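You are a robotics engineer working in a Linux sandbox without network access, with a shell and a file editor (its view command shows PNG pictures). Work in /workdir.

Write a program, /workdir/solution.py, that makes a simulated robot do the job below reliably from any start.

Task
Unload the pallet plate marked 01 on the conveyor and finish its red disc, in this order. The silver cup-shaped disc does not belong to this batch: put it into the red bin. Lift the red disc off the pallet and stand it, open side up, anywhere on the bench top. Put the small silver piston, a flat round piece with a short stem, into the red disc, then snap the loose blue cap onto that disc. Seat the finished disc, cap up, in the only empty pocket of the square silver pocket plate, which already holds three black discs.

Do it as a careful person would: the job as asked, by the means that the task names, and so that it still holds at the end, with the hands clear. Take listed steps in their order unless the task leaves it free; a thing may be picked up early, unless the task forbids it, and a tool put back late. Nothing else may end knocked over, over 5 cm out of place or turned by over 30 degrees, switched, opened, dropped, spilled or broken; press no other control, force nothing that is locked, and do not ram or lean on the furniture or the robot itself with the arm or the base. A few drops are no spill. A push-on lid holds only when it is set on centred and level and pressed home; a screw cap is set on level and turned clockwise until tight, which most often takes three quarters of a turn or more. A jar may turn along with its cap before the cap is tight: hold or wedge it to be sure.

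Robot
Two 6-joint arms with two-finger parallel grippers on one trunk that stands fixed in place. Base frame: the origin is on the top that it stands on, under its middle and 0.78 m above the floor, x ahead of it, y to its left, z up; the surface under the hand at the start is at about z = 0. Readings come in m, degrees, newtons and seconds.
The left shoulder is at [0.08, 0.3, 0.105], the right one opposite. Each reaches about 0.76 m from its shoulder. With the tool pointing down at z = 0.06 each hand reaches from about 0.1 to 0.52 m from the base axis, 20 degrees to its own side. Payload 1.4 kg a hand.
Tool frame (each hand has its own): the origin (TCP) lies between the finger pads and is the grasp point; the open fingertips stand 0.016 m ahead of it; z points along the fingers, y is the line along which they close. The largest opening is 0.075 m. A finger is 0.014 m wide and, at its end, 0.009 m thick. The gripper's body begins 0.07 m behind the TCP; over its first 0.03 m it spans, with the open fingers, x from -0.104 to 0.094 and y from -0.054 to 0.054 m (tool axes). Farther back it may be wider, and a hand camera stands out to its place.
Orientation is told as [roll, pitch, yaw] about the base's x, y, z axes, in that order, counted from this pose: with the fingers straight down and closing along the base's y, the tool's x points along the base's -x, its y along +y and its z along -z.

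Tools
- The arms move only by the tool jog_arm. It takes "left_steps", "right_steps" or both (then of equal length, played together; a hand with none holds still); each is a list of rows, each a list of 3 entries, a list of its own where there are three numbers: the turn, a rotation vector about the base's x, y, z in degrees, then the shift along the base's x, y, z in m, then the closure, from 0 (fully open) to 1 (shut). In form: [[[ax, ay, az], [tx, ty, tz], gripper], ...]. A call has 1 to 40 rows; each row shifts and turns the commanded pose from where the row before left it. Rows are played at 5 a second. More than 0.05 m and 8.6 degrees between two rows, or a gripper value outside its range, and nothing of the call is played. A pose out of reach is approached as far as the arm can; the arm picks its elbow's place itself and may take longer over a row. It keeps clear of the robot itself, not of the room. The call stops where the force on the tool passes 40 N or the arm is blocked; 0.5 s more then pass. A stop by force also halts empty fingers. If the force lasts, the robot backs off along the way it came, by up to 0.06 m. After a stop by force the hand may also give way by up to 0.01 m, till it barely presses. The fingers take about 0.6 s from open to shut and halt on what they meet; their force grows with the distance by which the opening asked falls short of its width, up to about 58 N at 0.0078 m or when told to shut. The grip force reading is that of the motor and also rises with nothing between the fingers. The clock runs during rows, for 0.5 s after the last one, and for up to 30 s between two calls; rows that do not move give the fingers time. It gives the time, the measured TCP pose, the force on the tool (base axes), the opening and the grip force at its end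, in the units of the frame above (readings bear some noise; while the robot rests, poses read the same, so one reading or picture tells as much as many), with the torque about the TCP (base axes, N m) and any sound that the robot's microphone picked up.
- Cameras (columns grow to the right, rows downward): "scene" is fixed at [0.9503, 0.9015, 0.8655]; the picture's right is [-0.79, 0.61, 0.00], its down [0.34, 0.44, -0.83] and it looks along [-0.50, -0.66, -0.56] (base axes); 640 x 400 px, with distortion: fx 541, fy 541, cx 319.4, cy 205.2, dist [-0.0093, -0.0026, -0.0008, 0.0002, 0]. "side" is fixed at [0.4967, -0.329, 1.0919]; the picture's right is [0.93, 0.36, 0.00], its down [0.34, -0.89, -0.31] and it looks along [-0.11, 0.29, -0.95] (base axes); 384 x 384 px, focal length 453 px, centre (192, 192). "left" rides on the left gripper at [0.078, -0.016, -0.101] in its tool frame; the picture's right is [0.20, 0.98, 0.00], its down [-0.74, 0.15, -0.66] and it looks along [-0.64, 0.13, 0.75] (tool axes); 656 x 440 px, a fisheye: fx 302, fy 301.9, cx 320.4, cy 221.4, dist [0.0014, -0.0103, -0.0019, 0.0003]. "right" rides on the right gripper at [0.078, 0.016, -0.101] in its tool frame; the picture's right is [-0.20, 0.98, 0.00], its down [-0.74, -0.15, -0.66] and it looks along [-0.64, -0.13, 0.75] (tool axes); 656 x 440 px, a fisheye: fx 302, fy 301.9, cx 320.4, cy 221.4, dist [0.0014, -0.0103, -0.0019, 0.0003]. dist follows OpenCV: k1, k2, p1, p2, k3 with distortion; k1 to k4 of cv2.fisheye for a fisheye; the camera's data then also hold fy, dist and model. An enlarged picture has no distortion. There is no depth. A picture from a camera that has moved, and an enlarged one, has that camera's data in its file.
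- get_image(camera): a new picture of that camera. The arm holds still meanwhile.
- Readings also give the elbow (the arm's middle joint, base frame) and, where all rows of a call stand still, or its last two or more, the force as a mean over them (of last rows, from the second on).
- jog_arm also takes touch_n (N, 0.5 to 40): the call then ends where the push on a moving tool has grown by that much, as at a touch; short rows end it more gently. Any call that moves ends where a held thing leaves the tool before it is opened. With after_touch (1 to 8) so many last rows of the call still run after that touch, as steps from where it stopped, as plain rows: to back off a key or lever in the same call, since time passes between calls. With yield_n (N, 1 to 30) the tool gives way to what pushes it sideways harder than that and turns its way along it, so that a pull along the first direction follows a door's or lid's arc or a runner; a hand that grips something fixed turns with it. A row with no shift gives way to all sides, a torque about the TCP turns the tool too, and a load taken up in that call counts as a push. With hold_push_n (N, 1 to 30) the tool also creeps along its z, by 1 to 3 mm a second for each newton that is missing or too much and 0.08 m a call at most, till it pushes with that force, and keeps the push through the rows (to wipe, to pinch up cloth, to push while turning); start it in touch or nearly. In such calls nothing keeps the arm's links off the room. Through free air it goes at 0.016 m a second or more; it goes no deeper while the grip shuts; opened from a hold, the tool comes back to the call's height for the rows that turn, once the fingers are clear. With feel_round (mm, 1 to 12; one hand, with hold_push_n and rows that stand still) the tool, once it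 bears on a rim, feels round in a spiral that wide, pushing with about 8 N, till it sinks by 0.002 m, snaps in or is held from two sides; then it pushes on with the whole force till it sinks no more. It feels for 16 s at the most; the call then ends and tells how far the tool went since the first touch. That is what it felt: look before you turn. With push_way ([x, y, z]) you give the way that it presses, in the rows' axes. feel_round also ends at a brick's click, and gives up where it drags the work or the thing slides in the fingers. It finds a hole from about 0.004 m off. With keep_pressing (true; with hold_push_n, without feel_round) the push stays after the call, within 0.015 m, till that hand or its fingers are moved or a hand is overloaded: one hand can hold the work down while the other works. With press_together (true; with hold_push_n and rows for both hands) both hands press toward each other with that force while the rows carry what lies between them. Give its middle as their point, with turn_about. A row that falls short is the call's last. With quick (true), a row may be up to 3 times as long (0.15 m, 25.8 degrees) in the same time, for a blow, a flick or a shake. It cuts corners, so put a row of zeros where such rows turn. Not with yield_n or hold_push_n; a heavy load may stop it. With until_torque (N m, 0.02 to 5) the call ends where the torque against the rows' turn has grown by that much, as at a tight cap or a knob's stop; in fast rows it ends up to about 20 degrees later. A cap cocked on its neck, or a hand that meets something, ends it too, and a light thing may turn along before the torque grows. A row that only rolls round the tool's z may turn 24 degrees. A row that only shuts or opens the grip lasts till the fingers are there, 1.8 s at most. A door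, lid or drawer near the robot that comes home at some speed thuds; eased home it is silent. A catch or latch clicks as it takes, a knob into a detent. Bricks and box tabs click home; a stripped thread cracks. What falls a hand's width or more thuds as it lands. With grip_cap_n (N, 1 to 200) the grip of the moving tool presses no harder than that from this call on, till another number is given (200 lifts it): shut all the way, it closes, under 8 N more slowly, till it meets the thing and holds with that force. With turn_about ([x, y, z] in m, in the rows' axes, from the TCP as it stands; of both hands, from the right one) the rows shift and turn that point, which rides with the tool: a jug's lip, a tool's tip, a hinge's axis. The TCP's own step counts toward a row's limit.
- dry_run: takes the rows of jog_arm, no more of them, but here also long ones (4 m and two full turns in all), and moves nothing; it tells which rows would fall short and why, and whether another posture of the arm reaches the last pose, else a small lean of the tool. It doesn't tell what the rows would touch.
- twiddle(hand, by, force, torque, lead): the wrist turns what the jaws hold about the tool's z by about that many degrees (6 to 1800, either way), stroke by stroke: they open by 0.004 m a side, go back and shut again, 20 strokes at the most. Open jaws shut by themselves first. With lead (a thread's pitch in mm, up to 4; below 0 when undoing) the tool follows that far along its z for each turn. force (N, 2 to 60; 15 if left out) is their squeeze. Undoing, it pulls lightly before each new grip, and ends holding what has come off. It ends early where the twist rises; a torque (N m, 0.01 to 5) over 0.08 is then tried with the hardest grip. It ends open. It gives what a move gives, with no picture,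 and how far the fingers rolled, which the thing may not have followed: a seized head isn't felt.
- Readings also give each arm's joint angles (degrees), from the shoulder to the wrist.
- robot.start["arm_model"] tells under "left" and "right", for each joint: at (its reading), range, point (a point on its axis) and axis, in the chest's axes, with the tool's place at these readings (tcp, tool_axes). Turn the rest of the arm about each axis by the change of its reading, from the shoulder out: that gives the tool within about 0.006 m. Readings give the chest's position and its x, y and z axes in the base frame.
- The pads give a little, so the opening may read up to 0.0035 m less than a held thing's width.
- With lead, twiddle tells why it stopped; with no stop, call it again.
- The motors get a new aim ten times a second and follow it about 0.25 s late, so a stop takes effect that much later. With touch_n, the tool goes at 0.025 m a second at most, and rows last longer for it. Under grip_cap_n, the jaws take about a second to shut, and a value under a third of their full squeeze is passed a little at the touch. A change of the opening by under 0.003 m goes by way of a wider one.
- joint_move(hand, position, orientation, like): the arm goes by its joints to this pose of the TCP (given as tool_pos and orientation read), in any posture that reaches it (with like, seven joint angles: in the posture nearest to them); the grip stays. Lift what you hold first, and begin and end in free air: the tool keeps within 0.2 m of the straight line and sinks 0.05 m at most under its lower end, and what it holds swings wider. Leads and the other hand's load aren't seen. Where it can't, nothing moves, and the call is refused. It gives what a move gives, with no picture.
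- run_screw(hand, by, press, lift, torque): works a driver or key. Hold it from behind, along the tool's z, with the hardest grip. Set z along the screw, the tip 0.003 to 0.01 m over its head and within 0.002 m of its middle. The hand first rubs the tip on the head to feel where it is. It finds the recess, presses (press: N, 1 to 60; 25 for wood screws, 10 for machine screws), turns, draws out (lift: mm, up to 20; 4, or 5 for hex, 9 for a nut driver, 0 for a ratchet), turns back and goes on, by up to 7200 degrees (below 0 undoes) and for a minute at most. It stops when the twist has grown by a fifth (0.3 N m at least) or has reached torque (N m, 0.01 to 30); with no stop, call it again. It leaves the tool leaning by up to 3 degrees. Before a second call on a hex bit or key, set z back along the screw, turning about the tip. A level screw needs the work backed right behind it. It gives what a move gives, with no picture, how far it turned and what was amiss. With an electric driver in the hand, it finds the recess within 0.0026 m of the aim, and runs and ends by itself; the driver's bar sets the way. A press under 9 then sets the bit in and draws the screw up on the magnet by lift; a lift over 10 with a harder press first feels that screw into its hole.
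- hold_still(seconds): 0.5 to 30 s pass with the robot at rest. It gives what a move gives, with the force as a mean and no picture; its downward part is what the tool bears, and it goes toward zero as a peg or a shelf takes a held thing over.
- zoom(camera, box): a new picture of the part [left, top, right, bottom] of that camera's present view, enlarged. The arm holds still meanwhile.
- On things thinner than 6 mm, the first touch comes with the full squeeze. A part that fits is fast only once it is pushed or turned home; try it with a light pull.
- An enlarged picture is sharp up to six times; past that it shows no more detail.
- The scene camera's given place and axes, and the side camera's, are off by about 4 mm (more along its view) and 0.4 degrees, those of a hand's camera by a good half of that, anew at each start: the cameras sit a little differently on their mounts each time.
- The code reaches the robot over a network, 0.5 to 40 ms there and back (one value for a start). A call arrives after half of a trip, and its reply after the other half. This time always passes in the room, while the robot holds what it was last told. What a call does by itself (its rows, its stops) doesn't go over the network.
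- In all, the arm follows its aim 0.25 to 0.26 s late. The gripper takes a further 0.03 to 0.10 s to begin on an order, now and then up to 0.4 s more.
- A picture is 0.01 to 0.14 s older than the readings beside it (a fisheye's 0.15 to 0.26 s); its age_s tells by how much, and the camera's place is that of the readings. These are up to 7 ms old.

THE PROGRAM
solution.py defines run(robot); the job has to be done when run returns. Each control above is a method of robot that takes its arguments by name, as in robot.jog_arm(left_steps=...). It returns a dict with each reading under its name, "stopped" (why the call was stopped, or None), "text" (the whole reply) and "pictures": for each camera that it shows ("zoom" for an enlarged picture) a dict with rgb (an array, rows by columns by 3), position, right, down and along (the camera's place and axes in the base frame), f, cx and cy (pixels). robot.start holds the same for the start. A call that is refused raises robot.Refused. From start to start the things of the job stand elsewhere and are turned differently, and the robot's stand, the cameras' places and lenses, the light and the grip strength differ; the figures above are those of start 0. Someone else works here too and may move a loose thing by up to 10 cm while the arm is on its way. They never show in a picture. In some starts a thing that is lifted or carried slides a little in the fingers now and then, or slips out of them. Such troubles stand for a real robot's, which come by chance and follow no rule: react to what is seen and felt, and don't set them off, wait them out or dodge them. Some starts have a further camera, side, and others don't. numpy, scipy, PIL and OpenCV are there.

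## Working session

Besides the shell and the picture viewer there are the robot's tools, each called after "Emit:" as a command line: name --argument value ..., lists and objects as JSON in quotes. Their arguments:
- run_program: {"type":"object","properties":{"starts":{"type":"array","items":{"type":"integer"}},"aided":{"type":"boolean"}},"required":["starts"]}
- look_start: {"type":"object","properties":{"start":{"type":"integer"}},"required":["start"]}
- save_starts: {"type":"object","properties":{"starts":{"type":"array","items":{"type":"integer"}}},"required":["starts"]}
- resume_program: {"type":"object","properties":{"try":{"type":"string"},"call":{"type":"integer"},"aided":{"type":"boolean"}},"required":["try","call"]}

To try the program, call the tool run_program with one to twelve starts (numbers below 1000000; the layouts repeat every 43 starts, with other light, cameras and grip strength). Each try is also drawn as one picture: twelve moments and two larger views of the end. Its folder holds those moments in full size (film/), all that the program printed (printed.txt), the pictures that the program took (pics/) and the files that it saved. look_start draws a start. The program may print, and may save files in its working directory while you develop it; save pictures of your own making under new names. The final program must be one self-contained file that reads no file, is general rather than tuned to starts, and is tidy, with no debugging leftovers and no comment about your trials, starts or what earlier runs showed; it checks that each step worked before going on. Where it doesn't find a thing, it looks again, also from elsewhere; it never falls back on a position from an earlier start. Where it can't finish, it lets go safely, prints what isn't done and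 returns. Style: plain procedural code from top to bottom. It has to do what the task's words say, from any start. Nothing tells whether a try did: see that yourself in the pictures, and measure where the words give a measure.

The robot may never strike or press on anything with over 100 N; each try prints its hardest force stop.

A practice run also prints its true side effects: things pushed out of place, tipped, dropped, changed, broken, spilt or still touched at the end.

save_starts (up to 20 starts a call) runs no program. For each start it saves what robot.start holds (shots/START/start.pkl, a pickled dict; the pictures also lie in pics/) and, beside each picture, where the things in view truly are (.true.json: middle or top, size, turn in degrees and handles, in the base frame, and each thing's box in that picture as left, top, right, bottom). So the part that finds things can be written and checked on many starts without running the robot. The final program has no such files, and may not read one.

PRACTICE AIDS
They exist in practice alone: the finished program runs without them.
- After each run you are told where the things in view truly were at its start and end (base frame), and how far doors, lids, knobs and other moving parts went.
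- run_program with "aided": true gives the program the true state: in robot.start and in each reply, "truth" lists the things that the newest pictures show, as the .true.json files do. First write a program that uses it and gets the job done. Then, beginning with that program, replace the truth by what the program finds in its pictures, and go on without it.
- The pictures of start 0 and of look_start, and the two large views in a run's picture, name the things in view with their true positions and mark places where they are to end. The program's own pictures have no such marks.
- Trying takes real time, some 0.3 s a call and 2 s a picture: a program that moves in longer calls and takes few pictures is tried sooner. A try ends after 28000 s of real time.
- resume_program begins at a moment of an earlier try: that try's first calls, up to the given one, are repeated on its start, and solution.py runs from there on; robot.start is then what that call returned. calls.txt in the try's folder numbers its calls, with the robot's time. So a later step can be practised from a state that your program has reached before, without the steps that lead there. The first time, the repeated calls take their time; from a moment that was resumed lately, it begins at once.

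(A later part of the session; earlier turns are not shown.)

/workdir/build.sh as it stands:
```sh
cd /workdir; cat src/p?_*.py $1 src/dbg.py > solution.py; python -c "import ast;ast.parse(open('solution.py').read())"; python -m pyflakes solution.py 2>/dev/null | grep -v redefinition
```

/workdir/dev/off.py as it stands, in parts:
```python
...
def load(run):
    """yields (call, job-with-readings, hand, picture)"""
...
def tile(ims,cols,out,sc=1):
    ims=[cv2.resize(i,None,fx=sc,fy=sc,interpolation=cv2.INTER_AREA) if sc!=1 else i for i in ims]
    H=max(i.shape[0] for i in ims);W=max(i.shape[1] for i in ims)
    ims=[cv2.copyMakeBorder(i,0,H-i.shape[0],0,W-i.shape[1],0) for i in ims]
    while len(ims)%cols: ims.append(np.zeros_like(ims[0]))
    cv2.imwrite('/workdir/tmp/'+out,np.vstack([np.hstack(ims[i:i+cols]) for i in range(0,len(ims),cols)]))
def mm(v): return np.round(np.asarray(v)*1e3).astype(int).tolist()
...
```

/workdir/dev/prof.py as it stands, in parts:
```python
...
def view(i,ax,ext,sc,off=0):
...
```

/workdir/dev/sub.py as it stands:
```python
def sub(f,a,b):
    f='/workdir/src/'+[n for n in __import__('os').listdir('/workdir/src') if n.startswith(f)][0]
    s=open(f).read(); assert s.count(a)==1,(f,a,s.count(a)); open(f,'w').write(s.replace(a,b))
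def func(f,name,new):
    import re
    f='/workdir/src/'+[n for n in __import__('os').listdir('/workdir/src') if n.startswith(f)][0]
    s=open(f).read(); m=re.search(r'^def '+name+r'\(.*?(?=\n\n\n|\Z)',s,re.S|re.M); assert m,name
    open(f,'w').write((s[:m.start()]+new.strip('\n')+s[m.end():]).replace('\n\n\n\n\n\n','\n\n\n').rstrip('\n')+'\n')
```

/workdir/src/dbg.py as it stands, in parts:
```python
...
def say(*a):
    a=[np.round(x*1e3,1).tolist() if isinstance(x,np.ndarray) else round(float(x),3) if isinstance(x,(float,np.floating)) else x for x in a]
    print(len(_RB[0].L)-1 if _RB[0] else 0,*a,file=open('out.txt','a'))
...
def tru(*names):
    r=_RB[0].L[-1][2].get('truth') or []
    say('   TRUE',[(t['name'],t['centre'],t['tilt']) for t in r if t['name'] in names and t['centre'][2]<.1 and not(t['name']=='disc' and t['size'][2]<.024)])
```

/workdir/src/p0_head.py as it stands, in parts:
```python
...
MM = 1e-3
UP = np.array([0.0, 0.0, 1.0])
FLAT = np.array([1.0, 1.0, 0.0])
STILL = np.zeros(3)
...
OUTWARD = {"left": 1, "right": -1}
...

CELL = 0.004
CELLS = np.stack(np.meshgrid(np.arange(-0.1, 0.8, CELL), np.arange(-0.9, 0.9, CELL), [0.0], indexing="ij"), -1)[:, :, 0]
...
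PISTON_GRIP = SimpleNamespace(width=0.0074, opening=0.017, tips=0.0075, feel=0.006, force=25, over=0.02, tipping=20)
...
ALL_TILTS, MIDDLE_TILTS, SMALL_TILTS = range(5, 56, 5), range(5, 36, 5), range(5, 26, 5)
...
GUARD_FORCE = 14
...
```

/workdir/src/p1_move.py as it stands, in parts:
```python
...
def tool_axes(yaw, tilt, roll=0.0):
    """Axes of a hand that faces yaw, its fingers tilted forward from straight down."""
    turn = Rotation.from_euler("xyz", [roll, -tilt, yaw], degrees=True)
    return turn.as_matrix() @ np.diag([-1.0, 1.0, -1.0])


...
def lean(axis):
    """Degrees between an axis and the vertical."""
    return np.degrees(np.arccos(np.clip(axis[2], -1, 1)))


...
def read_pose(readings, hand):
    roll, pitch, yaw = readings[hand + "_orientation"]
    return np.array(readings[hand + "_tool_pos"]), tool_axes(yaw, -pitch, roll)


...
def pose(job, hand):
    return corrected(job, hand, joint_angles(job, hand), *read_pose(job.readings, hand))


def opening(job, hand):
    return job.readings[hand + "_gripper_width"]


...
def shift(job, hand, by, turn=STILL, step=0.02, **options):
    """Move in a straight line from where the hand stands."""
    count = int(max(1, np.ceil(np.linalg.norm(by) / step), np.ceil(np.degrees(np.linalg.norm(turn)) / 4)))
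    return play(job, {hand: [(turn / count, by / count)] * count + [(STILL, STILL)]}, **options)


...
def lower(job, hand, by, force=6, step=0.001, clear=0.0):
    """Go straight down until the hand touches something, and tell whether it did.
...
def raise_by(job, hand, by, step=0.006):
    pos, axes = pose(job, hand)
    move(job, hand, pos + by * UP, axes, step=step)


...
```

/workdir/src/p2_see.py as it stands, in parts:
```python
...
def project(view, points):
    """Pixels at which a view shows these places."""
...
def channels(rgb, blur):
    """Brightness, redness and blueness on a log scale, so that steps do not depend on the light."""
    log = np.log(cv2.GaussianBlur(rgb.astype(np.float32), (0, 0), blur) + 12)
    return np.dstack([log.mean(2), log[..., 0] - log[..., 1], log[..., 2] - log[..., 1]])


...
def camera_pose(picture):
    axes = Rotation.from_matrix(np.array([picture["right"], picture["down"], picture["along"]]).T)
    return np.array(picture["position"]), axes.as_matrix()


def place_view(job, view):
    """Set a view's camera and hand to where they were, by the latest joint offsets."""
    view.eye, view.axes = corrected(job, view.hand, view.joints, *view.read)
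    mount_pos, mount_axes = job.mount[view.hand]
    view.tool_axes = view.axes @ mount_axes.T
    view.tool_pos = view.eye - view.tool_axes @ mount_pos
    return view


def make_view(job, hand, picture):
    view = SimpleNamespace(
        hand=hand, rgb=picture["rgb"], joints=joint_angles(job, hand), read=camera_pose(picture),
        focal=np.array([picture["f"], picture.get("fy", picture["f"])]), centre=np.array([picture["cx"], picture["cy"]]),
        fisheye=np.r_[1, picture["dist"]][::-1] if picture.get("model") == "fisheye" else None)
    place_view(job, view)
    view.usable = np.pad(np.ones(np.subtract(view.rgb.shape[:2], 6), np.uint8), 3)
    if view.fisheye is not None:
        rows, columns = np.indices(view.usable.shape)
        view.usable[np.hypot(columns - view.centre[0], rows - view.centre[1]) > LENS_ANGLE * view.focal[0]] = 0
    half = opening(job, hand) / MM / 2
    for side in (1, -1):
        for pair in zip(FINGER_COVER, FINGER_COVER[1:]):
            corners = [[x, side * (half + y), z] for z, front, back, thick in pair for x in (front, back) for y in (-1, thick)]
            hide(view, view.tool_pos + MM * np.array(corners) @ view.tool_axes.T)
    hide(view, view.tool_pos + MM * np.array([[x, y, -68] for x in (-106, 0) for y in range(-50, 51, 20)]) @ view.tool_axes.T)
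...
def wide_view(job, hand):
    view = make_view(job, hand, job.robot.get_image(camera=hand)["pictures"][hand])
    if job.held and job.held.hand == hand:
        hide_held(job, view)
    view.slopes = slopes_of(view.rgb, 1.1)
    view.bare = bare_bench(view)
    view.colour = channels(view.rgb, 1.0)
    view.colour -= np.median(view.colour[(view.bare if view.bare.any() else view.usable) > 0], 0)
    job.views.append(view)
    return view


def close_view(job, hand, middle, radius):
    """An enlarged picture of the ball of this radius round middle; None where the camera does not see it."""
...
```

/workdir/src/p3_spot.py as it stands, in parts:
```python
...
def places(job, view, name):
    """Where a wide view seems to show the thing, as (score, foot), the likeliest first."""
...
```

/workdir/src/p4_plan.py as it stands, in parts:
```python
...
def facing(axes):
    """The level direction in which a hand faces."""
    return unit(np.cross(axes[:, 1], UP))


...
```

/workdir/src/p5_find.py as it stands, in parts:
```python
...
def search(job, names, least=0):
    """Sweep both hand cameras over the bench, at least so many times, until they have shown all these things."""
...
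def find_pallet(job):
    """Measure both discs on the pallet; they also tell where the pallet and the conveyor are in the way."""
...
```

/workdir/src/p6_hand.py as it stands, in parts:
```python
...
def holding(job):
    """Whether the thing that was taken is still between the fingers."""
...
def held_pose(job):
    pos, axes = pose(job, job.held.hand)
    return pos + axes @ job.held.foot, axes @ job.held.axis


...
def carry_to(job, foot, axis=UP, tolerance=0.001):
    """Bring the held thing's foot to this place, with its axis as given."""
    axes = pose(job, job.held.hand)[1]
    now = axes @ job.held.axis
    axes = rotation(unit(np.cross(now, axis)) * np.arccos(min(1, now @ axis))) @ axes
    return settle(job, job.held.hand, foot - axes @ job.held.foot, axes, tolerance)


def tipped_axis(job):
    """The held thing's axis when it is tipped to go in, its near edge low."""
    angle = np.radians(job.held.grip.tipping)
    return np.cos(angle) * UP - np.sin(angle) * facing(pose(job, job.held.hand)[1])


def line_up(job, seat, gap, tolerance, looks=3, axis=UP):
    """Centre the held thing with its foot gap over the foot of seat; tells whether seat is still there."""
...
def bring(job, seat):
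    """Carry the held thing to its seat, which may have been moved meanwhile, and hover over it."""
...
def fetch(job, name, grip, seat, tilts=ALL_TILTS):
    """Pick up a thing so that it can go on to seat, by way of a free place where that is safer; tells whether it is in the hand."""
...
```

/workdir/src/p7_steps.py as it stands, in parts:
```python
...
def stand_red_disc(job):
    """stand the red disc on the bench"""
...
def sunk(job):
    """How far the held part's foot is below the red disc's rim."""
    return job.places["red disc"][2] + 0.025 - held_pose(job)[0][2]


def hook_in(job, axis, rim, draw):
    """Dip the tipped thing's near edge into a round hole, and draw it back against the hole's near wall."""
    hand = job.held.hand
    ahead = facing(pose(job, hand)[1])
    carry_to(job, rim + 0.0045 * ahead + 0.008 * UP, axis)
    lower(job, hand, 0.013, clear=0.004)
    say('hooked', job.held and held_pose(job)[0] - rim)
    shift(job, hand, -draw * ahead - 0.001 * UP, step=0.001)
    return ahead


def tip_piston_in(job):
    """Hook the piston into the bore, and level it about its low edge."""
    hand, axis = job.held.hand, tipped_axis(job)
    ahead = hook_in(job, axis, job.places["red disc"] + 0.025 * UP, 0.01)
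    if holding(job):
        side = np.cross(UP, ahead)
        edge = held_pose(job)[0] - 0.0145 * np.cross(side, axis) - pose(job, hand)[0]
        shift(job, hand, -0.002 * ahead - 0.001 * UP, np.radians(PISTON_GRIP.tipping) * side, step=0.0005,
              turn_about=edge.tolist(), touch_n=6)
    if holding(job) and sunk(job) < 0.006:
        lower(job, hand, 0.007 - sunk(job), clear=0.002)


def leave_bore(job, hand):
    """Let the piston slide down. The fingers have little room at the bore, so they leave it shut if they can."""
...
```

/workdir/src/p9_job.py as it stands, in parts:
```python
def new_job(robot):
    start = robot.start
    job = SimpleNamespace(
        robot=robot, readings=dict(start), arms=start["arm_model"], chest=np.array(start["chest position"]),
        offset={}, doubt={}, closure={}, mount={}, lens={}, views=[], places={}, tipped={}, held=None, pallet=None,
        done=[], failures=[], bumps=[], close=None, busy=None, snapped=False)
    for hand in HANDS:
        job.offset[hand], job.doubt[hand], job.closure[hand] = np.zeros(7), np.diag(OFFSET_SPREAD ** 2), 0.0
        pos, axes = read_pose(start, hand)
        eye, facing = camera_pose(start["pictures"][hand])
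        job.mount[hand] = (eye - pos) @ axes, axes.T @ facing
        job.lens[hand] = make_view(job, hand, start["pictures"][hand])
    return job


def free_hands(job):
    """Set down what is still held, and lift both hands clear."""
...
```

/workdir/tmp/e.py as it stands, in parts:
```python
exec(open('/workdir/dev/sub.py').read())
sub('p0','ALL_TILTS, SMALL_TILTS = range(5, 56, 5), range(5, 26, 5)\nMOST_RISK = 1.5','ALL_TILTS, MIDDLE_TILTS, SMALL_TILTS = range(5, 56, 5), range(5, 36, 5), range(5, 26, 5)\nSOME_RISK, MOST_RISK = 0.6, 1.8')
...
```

```bash
cd /workdir && cat > dev/t9.py <<'E'
exec(open('dev/off.py').read())
for run in sorted(glob.glob('runs/02[2468]*')):
    L,EX=pickle.load(open(run+'/log.pkl','rb')); st=L[0][2]; out={}
    for c,tag,k in EX:
        if tag=='fit' and k['label'].startswith('held') and k['fit']>.85:
            h=L[c][1]['camera']; pos,axes=read_pose(st,h); eye,f=camera_pose(st['pictures'][h]); mp,ma=(eye-pos)@axes,axes.T@f
            p=mp+ma@k['foot']; a=ma@k['axis']; g=p+a*((0.011-p[2])/a[2])
            out.setdefault(h[0],{}).setdefault(k['name'][:3],[]).append(g[1]*1e3)
    print(run[5:],{h:{n:'%.1f/%.1f'%(np.mean(v),np.std(v)) for n,v in d.items()} for h,d in out.items()})
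E
python dev/t9.py; python dev/ov.py 028_start20 81,100 2 0.8
```

```text
022_start0 {'l': {'red': '1.3/0.0', 'pis': '0.9/0.0'}, 'r': {'cap': '1.0/0.1', 'fin': '1.2/0.0'}}
022_start12 {'r': {'red': '0.8/0.0', 'pis': '0.8/0.0', 'cap': '0.7/0.1'}}
022_start28 {}
022_start5 {'l': {'pis': '0.9/0.0', 'cap': '0.9/0.0', 'fin': '0.8/0.0'}}
024_start0 {'l': {'pis': '0.9/0.0'}, 'r': {'cap': '1.1/0.1', 'fin': '1.2/0.0'}}
024_start1 {'l': {'red': '-1.3/0.0', 'pis': '-1.4/0.0', 'fin': '-1.7/0.1'}, 'r': {'cap': '-0.0/0.1'}}
024_start20 {'r': {'pis': '-4.0/0.0', 'cap': '-3.9/0.1', 'fin': '-3.8/0.0'}}
024_start27 {}
024_start3 {}
024_start36 {'l': {'pis': '2.9/0.0', 'fin': '2.8/0.1'}, 'r': {'cap': '-1.1/0.1'}}
026_start12 {'r': {'red': '0.8/0.0', 'pis': '0.8/0.0', 'cap': '0.7/0.1', 'fin': '0.8/0.0'}}
026_start17 {'r': {'red': '-0.3/0.0', 'pis': '-0.4/0.0', 'cap': '-0.5/0.0', 'fin': '-0.3/0.0'}}
026_start27 {'r': {'red': '0.7/0.0', 'pis': '0.6/0.0', 'cap': '0.6/0.0', 'fin': '0.7/0.0'}}
026_start28 {'l': {'red': '1.1/0.0', 'pis': '0.9/0.0', 'cap': '1.2/0.2', 'fin': '0.9/0.0'}}
026_start3 {'r': {'red': '0.6/0.0'}}
026_start31 {}
026_start32 {'l': {'pis': '-0.5/0.0', 'cap': '-0.4/0.1', 'fin': '-0.7/0.0'}}
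026_start39 {}
028_start20 {'l': {'pis': '2.8/0.0'}}
028_start3 {'r': {'red': '0.6/0.0'}}
028_start31 {}
028_start39 {'r': {'pis': '-1.3/0.0'}}
2
```

View /workdir/tmp/a.png

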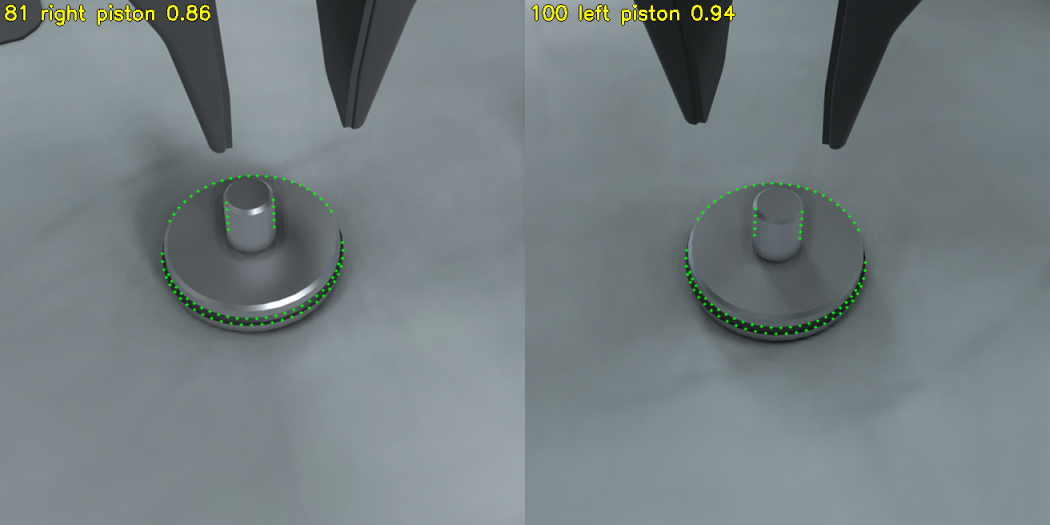

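```bash
cd /workdir && cat > dev/t10.py <<'E'
exec(open('dev/off.py').read())
known={('022_start0','left'):.9,('022_start0','right'):1.1,('024_start1','left'):-1.4,('024_start1','right'):0,('028_start20','right'):-4,('028_start20','left'):2.8,('024_start36','left'):2.9,('024_start36','right'):-1.1,('026_start17','right'):-.4,('026_start27','right'):.6,('026_start28','left'):.9,('026_start32','left'):-.5}
ims=[]
ys,zs=np.arange(-25,25,.2),np.arange(-30,30,.2)
G=np.stack(np.meshgrid([0.],ys,zs,indexing='ij'),-1)[0].transpose(1,0,2)*MM
for (run,h),y in known.items():
    job,V,L,EX=load('runs/'+run); v=[v for v in V if v.hand==h and v.fisheye is not None][0]
    P=G*[1,OUTWARD[h],1]+[0,y*MM,0]
    px=project(v,v.tool_pos+P@v.tool_axes.T).astype(np.float32)
    im=cv2.remap(v.rgb[:,:,::-1].copy(),px,None,cv2.INTER_CUBIC)
    for z in range(-30,30,10): cv2.line(im,(0,(z+30)*5),(8,(z+30)*5),(0,255,0),1)
    cv2.line(im,(125,280),(125,300),(0,255,0),1); cv2.line(im,(105,230),(145,230),(0,0,255),1)
    cv2.putText(im,run[9:]+h[0],(5,290),0,.5,(0,255,255)); ims.append(im); print(run,h,mm(job.mount[h][0]),L[v.call-1][2][h+'_gripper_width'])
tile(ims,6,'a.png')
E
python dev/t10.py
```

```text
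022_start0 left [79, -17, -101] 0.0001Traceback (most recent call last):
  File "/workdir/dev/t10.py", line 13, in <module>
    cv2.putText(im,run[9:]+h[0],(5,290),0,.5,(0,255,255)); ims.append(im); print(run,h,mm(job.mount[h][0]),L[v.call-1][2][h+'_gripper_width'])
                                                                                                           ~~~~~~~~~~~~~~^^^^^^^^^^^^^^^^^^^^
KeyError: 'right_gripper_width'
```

View /workdir/tmp/a.png

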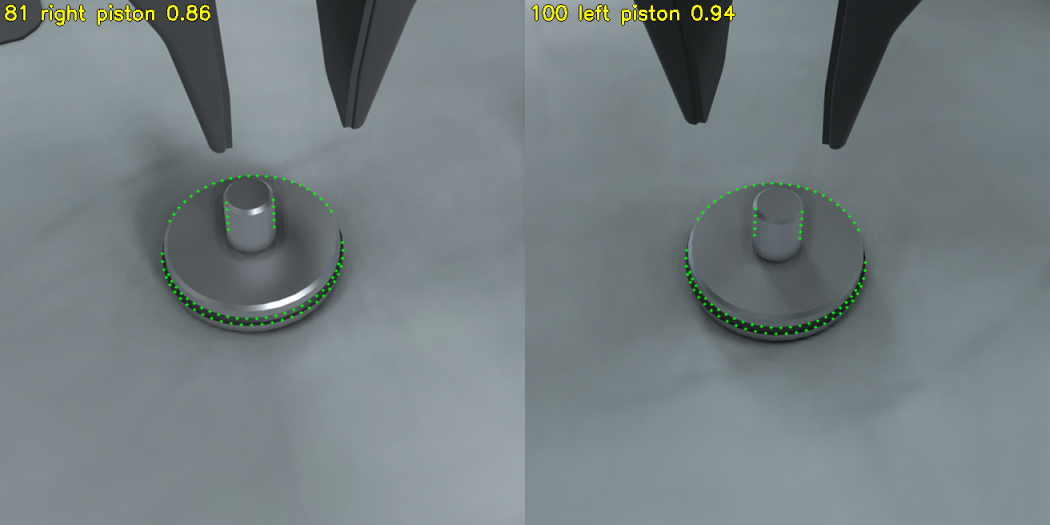

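```bash
cd /workdir && sed -i "s/; print(run,h,mm(job.mount\[h\]\[0\]),L.*/; print(run,h,mm(job.mount[h][0]))/" dev/t10.py && python dev/t10.py
```

```text
022_start0 left [79, -17, -101]
022_start0 right [78, 17, -101]
024_start1 left [77, -16, -101]
024_start1 right [79, 15, -101]
028_start20 right [77, 16, -100]
028_start20 left [78, -15, -101]
024_start36 left [79, -16, -101]
024_start36 right [78, 16, -101]
026_start17 right [79, 17, -101]
026_start27 right [78, 16, -101]
026_start28 left [79, -16, -101]
026_start32 left [78, -16, -101]
```

View /workdir/tmp/a.png

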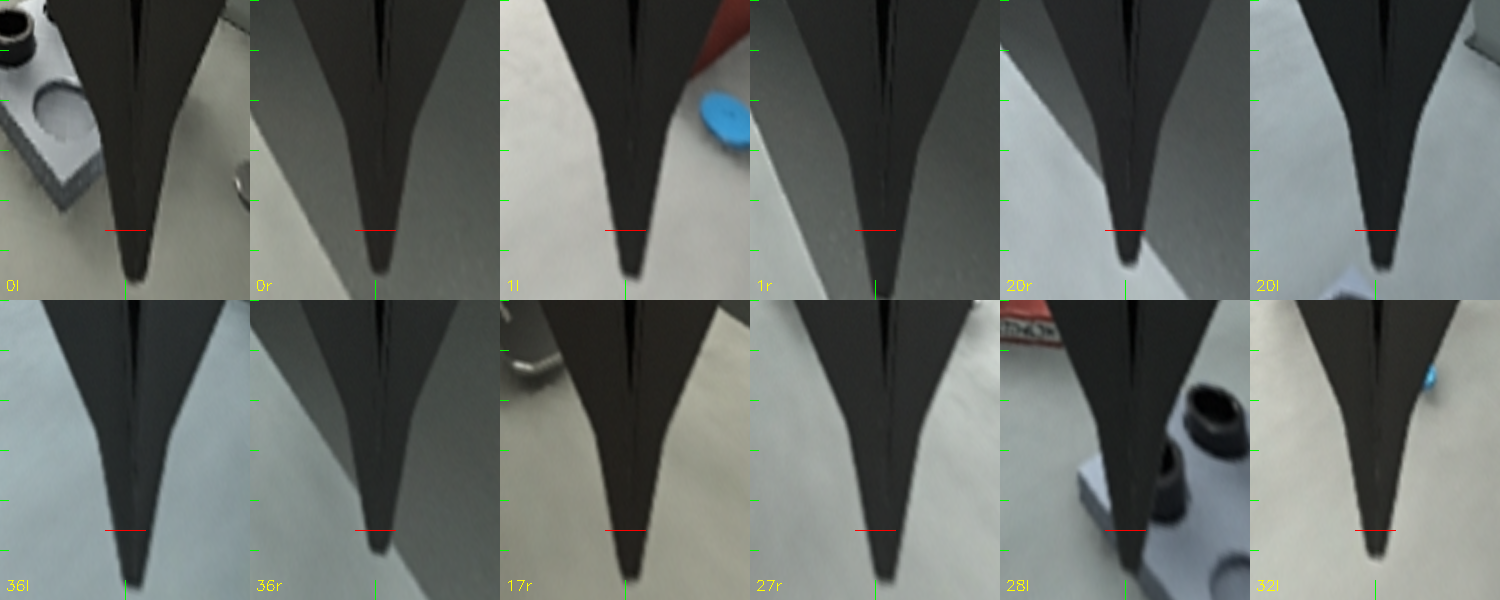

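```bash
cd /workdir && cp -r src src_028 && python - <<'E'
exec(open('/workdir/dev/sub.py').read())
sub('p0','''CELL = 0.004''','''# The outline of the shut fingers as their camera sees it, on the tool's plane x = 0: z and half width (mm).
FINGER_OUTLINE = [(-30, 17.5), (-5, 7.2), (25.3, 2.0)]
# The shifts square to its view of them by which a camera may be off its given place.
CAMERA_SHIFTS = MM * np.mgrid[-7:7.1:0.25, -7:7.1:0.25].reshape(2, -1).T @ [[0, 1, 0], [0.85, 0, 0.53]]

CELL = 0.004''')
sub('p2','''    view.tool_pos = view.eye - view.tool_axes @ mount_pos
    return view
''','''    view.tool_pos = view.eye - view.tool_axes @ mount_pos
    view.eye = view.eye + view.tool_axes @ job.camera_shift[view.hand]
    return view


def align_camera(job, view):
    """Refine where a camera sits on its hand by where it sees the dark outline of the shut fingers."""
    levels, halves = np.array(FINGER_OUTLINE).T
    edges = [([0, side * np.interp(z, levels, halves), z], [0, side, 0]) for z in range(-20, 23, 2) for side in (1, -1)]
    edges += [([0, y, levels[-1]], [0, 0, 2]) for y in np.linspace(-1, 1, 9)]
    points, outward = MM * np.array(edges).transpose(1, 0, 2)
    points = points + [0, 0.0012 * OUTWARD[view.hand], 0] + job.camera_shift[view.hand] - CAMERA_SHIFTS[:, None]
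    brightness = channels(view.rgb, 1.0)[..., 0]
    outer, inner = (cv2.remap(brightness, project(view, view.tool_pos + (points + step * outward) @ view.tool_axes.T).astype(np.float32),
                              None, cv2.INTER_LINEAR) for step in (0.4, -0.4))
    job.shift_votes[view.hand] += (outer - inner).clip(0, 1).mean(1) / (outer - inner).clip(0, 1).mean(1).max()
    job.camera_shift[view.hand] = CAMERA_SHIFTS[job.shift_votes[view.hand].argmax()]
    place_view(job, view)
''')
sub('p2','''    view = make_view(job, hand, job.robot.get_image(camera=hand)["pictures"][hand])
''','''    view = make_view(job, hand, job.robot.get_image(camera=hand)["pictures"][hand])
    if opening(job, hand) < 0.001:
        align_camera(job, view)
''')
sub('p9','mount={}, lens={},','mount={}, camera_shift={}, shift_votes={}, lens={},')
sub('p9','''        job.lens[hand]''','''        job.camera_shift[hand], job.shift_votes[hand] = STILL, np.zeros(len(CAMERA_SHIFTS))
        job.lens[hand]''')
E
cat > dev/t11.py <<'E'
exec(open('dev/off.py').read())
for run in sorted(glob.glob('runs/02[2468]*')):
    job,V,L,EX=load(run); st=L[0][2]; out={}
    for c,tag,k in EX:
        if tag=='fit' and k['label'].startswith('held') and k['fit']>.85:
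            h=L[c][1]['camera']; mp,ma=job.mount[h]
            p=mp+ma@k['foot']; a=ma@k['axis']; g=p+a*((0.011-p[2])/a[2]); out.setdefault(h,[]).append(g[1]*1e3)
    for h in out:
        res=[]
        for v in [v for v in V if v.hand==h and v.fisheye is not None][:2]:
            place_view(job,v); align_camera(job,v); res.append((job.camera_shift[h]*1e3).round(1).tolist())
        print(run[5:],h,'%.1f'%np.median(out[h]),res,'resid %.1f'%(np.median(out[h])+res[-1][1]))
E
python dev/t11.py
```

```text
022_start0 left 1.1 [[-0.2, -1.8, -0.1], [-0.2, -1.8, -0.1]] resid -0.7
022_start0 right 1.2 [[0.4, -1.2, 0.3], [0.6, -1.2, 0.4]] resid 0.0
022_start12 right 0.8 [[-1.5, 0.0, -0.9], [-1.5, 0.0, -0.9]] resid 0.8
022_start5 left 0.9 [[1.7, -0.5, 1.1], [1.7, -0.5, 1.1]] resid 0.4
024_start0 left 0.9 [[-0.2, -1.8, -0.1], [-0.2, -1.8, -0.1]] resid -0.9
024_start0 right 1.1 [[0.4, -1.2, 0.3], [0.6, -1.2, 0.4]] resid -0.1
024_start1 left -1.5 [[0.2, 1.2, 0.1], [0.2, 1.2, 0.1]] resid -0.3
024_start1 right -0.0 [[-1.7, 0.0, -1.1], [-1.7, -0.2, -1.1]] resid -0.2
024_start20 right -3.8 [[1.3, 3.8, 0.8], [1.3, 3.5, 0.8]] resid -0.3
024_start36 left 2.8 [[-0.6, -3.0, -0.4], [-0.6, -3.0, -0.4]] resid -0.2
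024_start36 right -1.1 [[2.3, 1.2, 1.5], [2.3, 1.2, 1.5]] resid 0.1
026_start12 right 0.8 [[-1.5, 0.0, -0.9], [-1.5, 0.0, -0.9]] resid 0.8
026_start17 right -0.4 [[-0.2, 0.0, -0.1], [-0.2, 0.0, -0.1]] resid -0.4
026_start27 right 0.6 [[0.0, 0.0, 0.0], [-0.2, 0.0, -0.1]] resid 0.6
026_start28 left 1.1 [[0.6, -1.2, 0.4], [0.6, -1.0, 0.4]] resid 0.1
026_start3 right 0.6 [[1.3, -0.5, 0.8], [1.3, -0.5, 0.8]] resid 0.1
026_start32 left -0.5 [[1.9, 1.0, 1.2], [1.9, 1.0, 1.2]] resid 0.5
028_start20 left 2.8 [[0.8, -3.3, 0.5], [0.8, -3.3, 0.5]] resid -0.5
028_start3 right 0.6 [[1.3, -0.5, 0.8], [1.3, -0.5, 0.8]] resid 0.1
028_start39 right -1.3 [[-0.6, 1.8, -0.4], [-0.4, 1.8, -0.3]] resid 0.5
```

```bash
cd /workdir && grep -n -A16 'def tip_disc_in' runs/026_start17/solution.py; sed -n '/seat_disc/,$p' runs/026_start12/out.txt | cut -c1-180 | sed 's/the force on the tool changed by as much as was asked.*/touch/' | grep -v 'plan\|confirm\|empty' | sed -n 8,32p
```

```text
1482:def tip_disc_in(job, axis):
1483-    """Dip the disc's near edge into the pocket, draw it against the near wall, and slide it down that wall."""
1484-    hand, floor = job.held.hand, job.places["pocket"]
1485-    ahead = facing(pose(job, hand)[1])
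1486-    carry_to(job, floor + 0.005 * ahead + 0.015 * UP, axis)
1487-    lower(job, hand, 0.014, clear=0.004)
1488-    say('hooked', job.held and held_pose(job)[0] - floor)
1489-    shift(job, hand, -0.0105 * ahead - 0.001 * UP, step=0.001)
1490-    shift(job, hand, 0.0015 * ahead - 0.008 * UP, step=0.001, touch_n=9)
1491-    say('in pocket', job.held and held_pose(job)[0] - floor)
1492-
1493-
1494-def seat_disc(job):
1495-    """seat the finished disc in the empty pocket"""
1496-    if not find(job, "pocket", DISC_GRIP) or not fetch(job, "finished disc", FINISHED_GRIP, "pocket") or not bring(job, "pocket"):
1497-        return False
1498-    hand, axis = job.held.hand, tipped_axis(job)
268 gripped finished disc 0.039 [6.1, -0.0, 29.5]
274    fit r pocket 0.874 [287.8, 92.9, 8.7] ax [0.0, -2.0] d [1.1, 1.0, 0.8] err [-9, -3, 1] None
274      -> [288.0, 93.2, 8.2] offset [0.0, 0.6, 0.0, 0.8, 0.7, 1.9, -1.3]
276    fit r held finished disc 0.98 [286.2, 91.2, 42.0] ax [-5.4, -9.4] d [-1.0, -0.2, -0.1] err [-7, -3, 4] 11
276    fit r pocket 0.985 [288.6, 91.2, 8.3] ax [-0.6, -1.1] d [0.5, -2.0, 0.1] err [-8, -5, 0] None
276      -> [288.7, 91.3, 8.1] offset [0.0, 0.6, 0.0, 0.8, 0.7, 1.9, -1.3]
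276 line up [-1.8, -0.9, 33.5] lean 10.837
279 hooked [3.0, 4.9, 3.7]
281       # stopped in row 8 (right hand): touch
281 in pocket [2.2, 2.9, 2.5]
284    fit r seated disc 0.667 [289.1, 94.4, 11.8] ax [-7.3, -3.0] d [0.4, 3.1, 3.7] err [-8, -3, 5] 12
286    fit r seated disc 0.989 [290.0, 95.9, 11.6] ax [-7.7, -8.0] d [1.3, 4.6, 3.5] err [-7, -1, 5] 12
286    TRUE [('disc', [0.396, -0.174, 0.016], 0), ('disc', [0.297, 0.097, 0.024], 12), ('piston', [0.297, 0.097, 0.024], 12), ('cap', [0.295, 0.095, 0.036], 12), ('cap', [0.363, 0.
289 gripped finished disc 0.039 [10.6, 0.0, 27.0]
291 spot [272.0, -84.0, 0.0]
293 spot [176.0, 68.0, 0.0]
295    fit r held finished disc 1.0 [174.4, 59.3, 72.5] ax [-6.3, -9.7] d [0.3, -0.4, -2.9] err [-7, -2, 4] 12
298       # stopped in row 16 (right hand): touch
298 set down [175.8, 67.9, -0.2]
301    fit r finished disc 0.986 [175.2, 70.1, 0.9] ax [0.1, 0.1] d [-0.8, 2.1, 0.9] err [-9, -3, 1] 0
301      -> [175.5, 70.5, 0.2] offset [0.0, 0.8, 0.0, 0.7, 0.6, 2.0, -1.4]
302 ===== seat_disc
306    fit r pocket 0.968 [289.3, 93.1, 7.5] ax [-0.7, -0.6] d [-2.8, -0.7, -0.5] err [-8, -3, 0] None
306      -> [289.1, 92.9, 7.9] offset [0.0, 0.8, 0.0, 0.7, 0.6, 2.0, -1.4]
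312    fit r finished disc 0.971 [177.5, 70.5, -0.9] ax [-0.0, -0.0] d [1.2, 3.1, -10.1] err [-7, -2, -1] 0
```

```bash
cd /workdir && python - <<'E'
exec(open('/workdir/dev/sub.py').read())
func('p7','hook_in','')
func('p7','tip_piston_in','''
def tip_piston_in(job, axis, error=STILL):
    """Dip the piston's near edge into the bore and level it about that edge, drawing it against the near wall all the while."""
    hand, rim = job.held.hand, job.places["red disc"] + 0.025 * UP + error
    ahead = facing(pose(job, hand)[1])
    side = np.cross(UP, ahead)
    carry_to(job, rim + 0.004 * ahead + 0.0015 * UP, axis)
    say('hooked', held_pose(job)[0] - rim)
    shift(job, hand, -0.008 * ahead, step=0.001)
    say('drawn', held_pose(job)[0] - rim)
    edge = held_pose(job)[0] - 0.0145 * np.cross(side, axis) - pose(job, hand)[0]
    shift(job, hand, -0.006 * ahead - 0.001 * UP, np.radians(PISTON_GRIP.tipping) * side, step=0.0005,
          turn_about=edge.tolist(), touch_n=GUARD_FORCE)
    say('levelled', held_pose(job)[0] - rim, lean(held_pose(job)[1]))
    down = max(0.001, 0.008 - sunk(job))
    shift(job, hand, -0.4 * down * ahead - down * UP, step=0.001, touch_n=8)
    say('lowered', held_pose(job)[0] - rim, lean(held_pose(job)[1]))
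''')
func('p7','tip_disc_in','''
def tip_disc_in(job, axis):
    """Dip the disc's near edge into the pocket, draw it against the near wall, and slide it down that wall."""
    hand = job.held.hand
    ahead = facing(pose(job, hand)[1])
    carry_to(job, job.places["pocket"] + 0.0045 * ahead + 0.015 * UP, axis)
    lower(job, hand, 0.013, clear=0.004)
    shift(job, hand, -0.0105 * ahead - 0.001 * UP, step=0.001)
    shift(job, hand, 0.0005 * ahead - 0.008 * UP, step=0.001, touch_n=9)
    shift(job, hand, -0.004 * ahead, step=0.001)
    say('in pocket', held_pose(job)[0] - job.places["pocket"])
''')
sub('p7','''    hand = job.held.hand
    for _ in range(5):
        if not line_up(job, "red disc", 0.055, 0.002, looks=1):
            return False
        tip_piston_in(job)
''','''    hand, axis = job.held.hand, tipped_axis(job)
    for _ in range(5):
        if not line_up(job, "red disc", 0.048, 0.002, looks=1, axis=axis):
            return False
        tip_piston_in(job, axis)
''')
E
cat > dev/x12.py <<'E'


def run(robot):
    job = new_job(robot)
    search(job, ["red disc on the pallet", "piston", "pocket"], least=2)
    find_pallet(job)
    if not stand_red_disc(job): free_hands(job); stand_red_disc(job)
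    for _ in range(2):
        if fetch(job, "piston", PISTON_GRIP, "red disc", MIDDLE_TILTS) and bring(job, "red disc"): break
    else: return
    hand, axis = job.held.hand, tipped_axis(job)
    ahead = facing(pose(job, hand)[1]); side = np.cross(UP, ahead)
    trials = [(0, 0, 0), (0, 0, 1.5), (0, 0, -2), (2, 1.5, 0), (-2, -1.5, 0), (0, 3, 0), (0, 0, 0)]
    for n, (a, s, z) in enumerate(trials):
        say('--- error', a, s, z)
        if not line_up(job, "red disc", 0.048, 0.002, looks=1, axis=axis):
            say('line up failed')
            if not holding(job): return
        tip_piston_in(job, axis, MM * (a * ahead + s * side + z * UP))
        if not holding(job): return
        close_view(job, hand, held_pose(job)[0], 0.04)
        tru('piston', 'disc')
        if n < len(trials) - 1:
            raise_by(job, hand, 0.022, step=0.003)
            job.places["red disc"] = held_pose(job)[0] * FLAT
    leave_bore(job, hand)
    close_view(job, hand, job.places["red disc"] + 0.01 * UP, 0.04)
    tru('piston', 'disc')
E
sh build.sh dev/x12.py; echo ok
```

```text
ok
```

Emit:
run_program --starts '[20,12,17,9]' --aided true

```text
start 20: the program ran to its end; ended at 230 s after 147 calls; force stops 0; side effects: piston is still touched; picture: runs/029_start20/film.png
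truly, at the start (base frame, m): disc middle [0.564, -0.065, 0.161], turned 0.0 degrees; rejects bin middle [0.28, -0.295, 0.025], turned -26.0 degrees; disc middle [0.564, 0.061, 0.161], turned 0.0 degrees; work bench top [0.225, 0.35, 0.0], turned 0.0 degrees; piston middle [0.116, 0.122, 0.008], turned 100.0 degrees; silver plate second pocket top [0.213, 0.073, 0.008], turned 0.0 degrees; conveyor stop button middle [0.432, 0.349, 0.06], slid to -0.0 (shut 0.0, open 0.004); emergency stop middle [0.49, 0.349, 0.081], slid to 0.0 (shut 0.0, open 0.008); conveyor start button middle [0.432, 0.388, 0.06], slid to -0.0 (shut 0.0, open 0.004); belt speed dial middle [0.441, 0.435, 0.064], turned to 0.0 degrees (shut -45.0, open 45.0); destination switch middle [0.443, 0.503, 0.064], turned to -45.0 degrees (shut -45.0, open 45.0); main switch middle [0.496, 0.503, 0.064], turned to 90.0 degrees (shut 0.0, open 90.0); parts scale middle [0.588, -0.4, 0.009], turned 0.0 degrees; cap middle [0.279, 0.073, 0.031], turned 0.0 degrees; disc tray middle [0.265, 0.5, 0.008], turned 0.0 degrees; disc middle [0.279, 0.073, 0.019], turned 0.0 degrees
truly, at the end (base frame, m): disc middle [0.564, -0.065, 0.161], turned 0.0 degrees; rejects bin middle [0.28, -0.295, 0.025], turned -26.0 degrees; disc middle [0.41, -0.148, 0.013], turned -39.0 degrees; work bench top [0.225, 0.35, 0.0], turned 0.0 degrees; piston middle [0.418, -0.15, 0.033], turned -174.0 degrees; silver plate second pocket top [0.213, 0.073, 0.008], turned 0.0 degrees; disc middle [0.279, 0.007, 0.019], turned 0.0 degrees; disc middle [0.213, 0.007, 0.019], turned 0.0 degrees; pocket plate middle [0.246, 0.04, 0.008], turned 0.0 degrees; cap middle [0.279, 0.073, 0.031], turned 0.0 degrees; disc middle [0.279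, 0.073, 0.019], turned 0.0 degrees; pallet plate middle [0.595, -0.002, 0.13], turned 0.0 degrees; cap middle [0.116, -0.12, 0.004], turned 0.0 degrees; parts scale middle [0.588, -0.4, 0.009], turned 0.0 degrees; parts scale tare button middle [0.64, -0.462, 0.019], slid to -0.0 (shut 0.0, open 0.002)
truly, parts that move: conveyor stop button slides from 0 (shut) to 4 (open) mm: -0 at the start, -0 to -0 on the way, -0 at the end; emergency stop slides from 0 (shut) to 8 (open) mm: 0 at the start, 0 to 0 on the way, 0 at the end; conveyor start button slides from 0 (shut) to 4 (open) mm: -0 at the start, -0 to -0 on the way, -0 at the end; belt speed dial turns from -45 (shut) to 45 (open) degrees: 0 at the start, 0 to 0 on the way, 0 at the end; destination switch turns from -45 (shut) to 45 (open) degrees: -45 at the start, -45 to -45 on the way, -45 at the end; main switch turns from 0 (shut) to 90 (open) degrees: 90 at the start, 90 to 90 on the way, 90 at the end; pallet gate slides from 0 (shut) to 24 (open) mm: 0 at the start, 0 to 0 on the way, 0 at the end; parts scale tare button slides from 0 (shut) to 2 (open) mm: -0 at the start, -0 to -0 on the way, -0 at the end

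start 12: the program ran to its end; ended at 186 s after 126 calls; force stops 0; side effects: none; picture: runs/029_start12/film.png
truly, at the start (base frame, m): disc middle [0.514, -0.215, 0.161], turned 0.0 degrees; rejects bin middle [0.401, -0.179, 0.025], turned -56.0 degrees; disc middle [0.514, -0.089, 0.161], turned 0.0 degrees; work bench top [0.175, 0.2, 0.0], turned 0.0 degrees; piston middle [0.185, 0.092, 0.008], turned 66.0 degrees; silver plate second pocket top [0.297, 0.096, 0.008], turned 0.0 degrees; belt speed dial middle [0.391, 0.285, 0.064], turned to 0.0 degrees (shut -45.0, open 45.0); destination switch middle [0.393, 0.353, 0.064], turned to -45.0 degrees (shut -45.0, open 45.0); conveyor start button middle [0.382, 0.238, 0.06], slid to -0.0 (shut 0.0, open 0.004); main switch middle [0.446, 0.353, 0.064], turned to 90.0 degrees (shut 0.0, open 90.0); emergency stop middle [0.44, 0.199, 0.081], slid to 0.0 (shut 0.0, open 0.008); conveyor stop button middle [0.382, 0.199, 0.06], slid to -0.0 (shut 0.0, open 0.004); pallet gate middle [0.421, 0.45, 0.135], slid to 0.0 (shut 0.0, open 0.024); pallet plate middle [0.545, -0.152, 0.13], turned 0.0 degrees; cap middle [0.363, 0.096, 0.031], turned 0.0 degrees; disc tray middle [0.215, 0.35, 0.008], turned 0.0 degrees
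truly, at the end (base frame, m): disc middle [0.514, -0.215, 0.161], turned 0.0 degrees; rejects bin middle [0.401, -0.179, 0.025], turned -56.0 degrees; disc middle [0.148, -0.046, 0.013], turned 66.0 degrees; work bench top [0.175, 0.2, 0.0], turned 0.0 degrees; piston middle [0.148, -0.046, 0.013], turned 63.0 degrees; silver plate second pocket top [0.297, 0.096, 0.008], turned 0.0 degrees; cap middle [0.2, -0.097, 0.004], turned 0.0 degrees; disc middle [0.297, 0.03, 0.019], turned 0.0 degrees; pallet gate middle [0.421, 0.45, 0.135], slid to 0.0 (shut 0.0, open 0.024); disc tray middle [0.215, 0.35, 0.008], turned 0.0 degrees; measure button middle [0.286, 0.56, 0.027], slid to -0.0 (shut 0.0, open 0.004); destination switch middle [0.393, 0.353, 0.064], turned to -45.0 degrees (shut -45.0, open 45.0); pocket plate middle [0.33, 0.063, 0.008], turned 0.0 degrees; disc middle [0.363, 0.03, 0.019], turned 0.0 degrees; belt speed dial middle [0.391, 0.285, 0.064], turned to 0.0 degrees (shut -45.0, open 45.0); main switch middle [0.446, 0.353, 0.064], turned to 90.0 degrees (shut 0.0, open 90.0)
truly, parts that move: belt speed dial turns from -45 (shut) to 45 (open) degrees: 0 at the start, 0 to 0 on the way, 0 at the end; destination switch turns from -45 (shut) to 45 (open) degrees: -45 at the start, -45 to -45 on the way, -45 at the end; conveyor start button slides from 0 (shut) to 4 (open) mm: -0 at the start, -0 to -0 on the way, -0 at the end; main switch turns from 0 (shut) to 90 (open) degrees: 90 at the start, 90 to 90 on the way, 90 at the end; emergency stop slides from 0 (shut) to 8 (open) mm: 0 at the start, 0 to 0 on the way, 0 at the end; conveyor stop button slides from 0 (shut) to 4 (open) mm: -0 at the start, -0 to -0 on the way, -0 at the end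; pallet gate slides from 0 (shut) to 24 (open) mm: 0 at the start, 0 to 0 on the way, 0 at the end; measure button slides from 0 (shut) to 4 (open) mm: -0 at the start, -0 to -0 on the way, -0 at the end

start 17: the program ran to its end; ended at 197 s after 139 calls; force stops 0; side effects: none; picture: runs/029_start17/film.png
truly, at the start (base frame, m): disc middle [0.564, -0.265, 0.161], turned 0.0 degrees; rejects bin middle [0.224, -0.336, 0.025], turned 110.0 degrees; disc middle [0.564, -0.139, 0.161], turned 0.0 degrees; work bench top [0.225, 0.15, 0.0], turned 0.0 degrees; piston middle [0.162, 0.093, 0.008], turned 163.0 degrees; silver plate second pocket top [0.347, -0.009, 0.008], turned 0.0 degrees; destination switch middle [0.443, 0.303, 0.064], turned to -45.0 degrees (shut -45.0, open 45.0); belt speed dial middle [0.441, 0.235, 0.064], turned to 0.0 degrees (shut -45.0, open 45.0); main switch middle [0.496, 0.303, 0.064], turned to 90.0 degrees (shut 0.0, open 90.0); pallet gate middle [0.471, 0.4, 0.135], slid to 0.0 (shut 0.0, open 0.024); conveyor start button middle [0.432, 0.188, 0.06], slid to -0.0 (shut 0.0, open 0.004); conveyor stop button middle [0.432, 0.149, 0.06], slid to -0.0 (shut 0.0, open 0.004); disc tray middle [0.265, 0.3, 0.008], turned 0.0 degrees; emergency stop middle [0.49, 0.149, 0.081], slid to 0.0 (shut 0.0, open 0.008); cap middle [0.25, -0.202, 0.004], turned 0.0 degrees; pallet plate middle [0.595, -0.202, 0.13], turned 0.0 degrees
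truly, at the end (base frame, m): disc middle [0.564, -0.265, 0.161], turned 0.0 degrees; rejects bin middle [0.224, -0.336, 0.025], turned 110.0 degrees; disc middle [0.209, -0.049, 0.013], turned 52.0 degrees; work bench top [0.225, 0.15, 0.0], turned 0.0 degrees; piston middle [0.209, -0.049, 0.013], turned 138.0 degrees; silver plate second pocket top [0.347, -0.009, 0.008], turned 0.0 degrees; disc middle [0.347, -0.075, 0.019], turned 0.0 degrees; cap middle [0.25, -0.202, 0.004], turned 0.0 degrees; pocket plate middle [0.38, -0.042, 0.008], turned 0.0 degrees; measure button middle [0.336, 0.51, 0.027], slid to -0.0 (shut 0.0, open 0.004); cap middle [0.413, -0.009, 0.031], turned 0.0 degrees; disc middle [0.413, -0.075, 0.019], turned 0.0 degrees; disc middle [0.413, -0.009, 0.019], turned 0.0 degrees; disc tray middle [0.265, 0.3, 0.008], turned 0.0 degrees; pallet gate middle [0.471, 0.4, 0.135], slid to 0.0 (shut 0.0, open 0.024); destination switch middle [0.443, 0.303, 0.064], turned to -45.0 degrees (shut -45.0, open 45.0)
truly, parts that move: destination switch turns from -45 (shut) to 45 (open) degrees: -45 at the start, -45 to -45 on the way, -45 at the end; belt speed dial turns from -45 (shut) to 45 (open) degrees: 0 at the start, 0 to 0 on the way, 0 at the end; main switch turns from 0 (shut) to 90 (open) degrees: 90 at the start, 90 to 90 on the way, 90 at the end; pallet gate slides from 0 (shut) to 24 (open) mm: 0 at the start, 0 to 0 on the way, 0 at the end; conveyor start button slides from 0 (shut) to 4 (open) mm: -0 at the start, -0 to -0 on the way, -0 at the end; conveyor stop button slides from 0 (shut) to 4 (open) mm: -0 at the start, -0 to -0 on the way, -0 at the end; emergency stop slides from 0 (shut) to 8 (open) mm: 0 at the start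, 0 to 0 on the way, 0 at the end; measure button slides from 0 (shut) to 4 (open) mm: -0 at the start, -0 to -0 on the way, -0 at the end

start 9: the program ran to its end; ended at 198 s after 143 calls; force stops 0; side effects: none; picture: runs/029_start9/film.png
truly, at the start (base frame, m): disc middle [0.564, 0.035, 0.161], turned 0.0 degrees; rejects bin middle [0.216, -0.159, 0.025], turned -134.0 degrees; disc middle [0.564, 0.161, 0.161], turned 0.0 degrees; work bench top [0.225, 0.45, 0.0], turned 0.0 degrees; piston middle [0.256, 0.392, 0.008], turned -75.0 degrees; silver plate second pocket top [0.286, 0.173, 0.008], turned 0.0 degrees; cap middle [0.352, 0.173, 0.031], turned 0.0 degrees; conveyor stop button middle [0.432, 0.449, 0.06], slid to -0.0 (shut 0.0, open 0.004); disc middle [0.352, 0.173, 0.019], turned 0.0 degrees; emergency stop middle [0.49, 0.449, 0.081], slid to 0.0 (shut 0.0, open 0.008); conveyor start button middle [0.432, 0.488, 0.06], slid to -0.0 (shut 0.0, open 0.004); pocket plate middle [0.319, 0.14, 0.008], turned 0.0 degrees; parts scale middle [0.588, -0.3, 0.009], turned 0.0 degrees; disc middle [0.352, 0.107, 0.019], turned 0.0 degrees; disc middle [0.286, 0.107, 0.019], turned 0.0 degrees; belt speed dial middle [0.441, 0.535, 0.064], turned to 0.0 degrees (shut -45.0, open 45.0)
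truly, at the end (base frame, m): disc middle [0.564, 0.035, 0.161], turned 0.0 degrees; rejects bin middle [0.216, -0.159, 0.025], turned -134.0 degrees; disc middle [0.294, 0.321, 0.013], turned 21.0 degrees; work bench top [0.225, 0.45, 0.0], turned 0.0 degrees; piston middle [0.294, 0.321, 0.013], turned -99.0 degrees; silver plate second pocket top [0.286, 0.173, 0.008], turned 0.0 degrees; cap middle [0.352, 0.173, 0.031], turned 0.0 degrees; disc middle [0.352, 0.173, 0.019], turned 0.0 degrees; conveyor stop button middle [0.432, 0.449, 0.06], slid to -0.0 (shut 0.0, open 0.004); pocket plate middle [0.319, 0.14, 0.008], turned 0.0 degrees; disc middle [0.286, 0.107, 0.019], turned 0.0 degrees; conveyor start button middle [0.432, 0.488, 0.06], slid to -0.0 (shut 0.0, open 0.004); disc middle [0.352, 0.107, 0.019], turned 0.0 degrees; emergency stop middle [0.49, 0.449, 0.081], slid to 0.0 (shut 0.0, open 0.008); belt speed dial middle [0.441, 0.535, 0.064], turned to 0.0 degrees (shut -45.0, open 45.0); disc tray middle [0.265, 0.6, 0.008], turned 0.0 degrees
truly, parts that move: conveyor stop button slides from 0 (shut) to 4 (open) mm: -0 at the start, -0 to -0 on the way, -0 at the end; emergency stop slides from 0 (shut) to 8 (open) mm: 0 at the start, 0 to 0 on the way, 0 at the end; conveyor start button slides from 0 (shut) to 4 (open) mm: -0 at the start, -0 to -0 on the way, -0 at the end; belt speed dial turns from -45 (shut) to 45 (open) degrees: 0 at the start, 0 to 0 on the way, 0 at the end; parts scale tare button slides from 0 (shut) to 2 (open) mm: -0 at the start, -0 to -0 on the way, -0 at the end; destination switch turns from -45 (shut) to 45 (open) degrees: -45 at the start, -45 to -45 on the way, -45 at the end
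```

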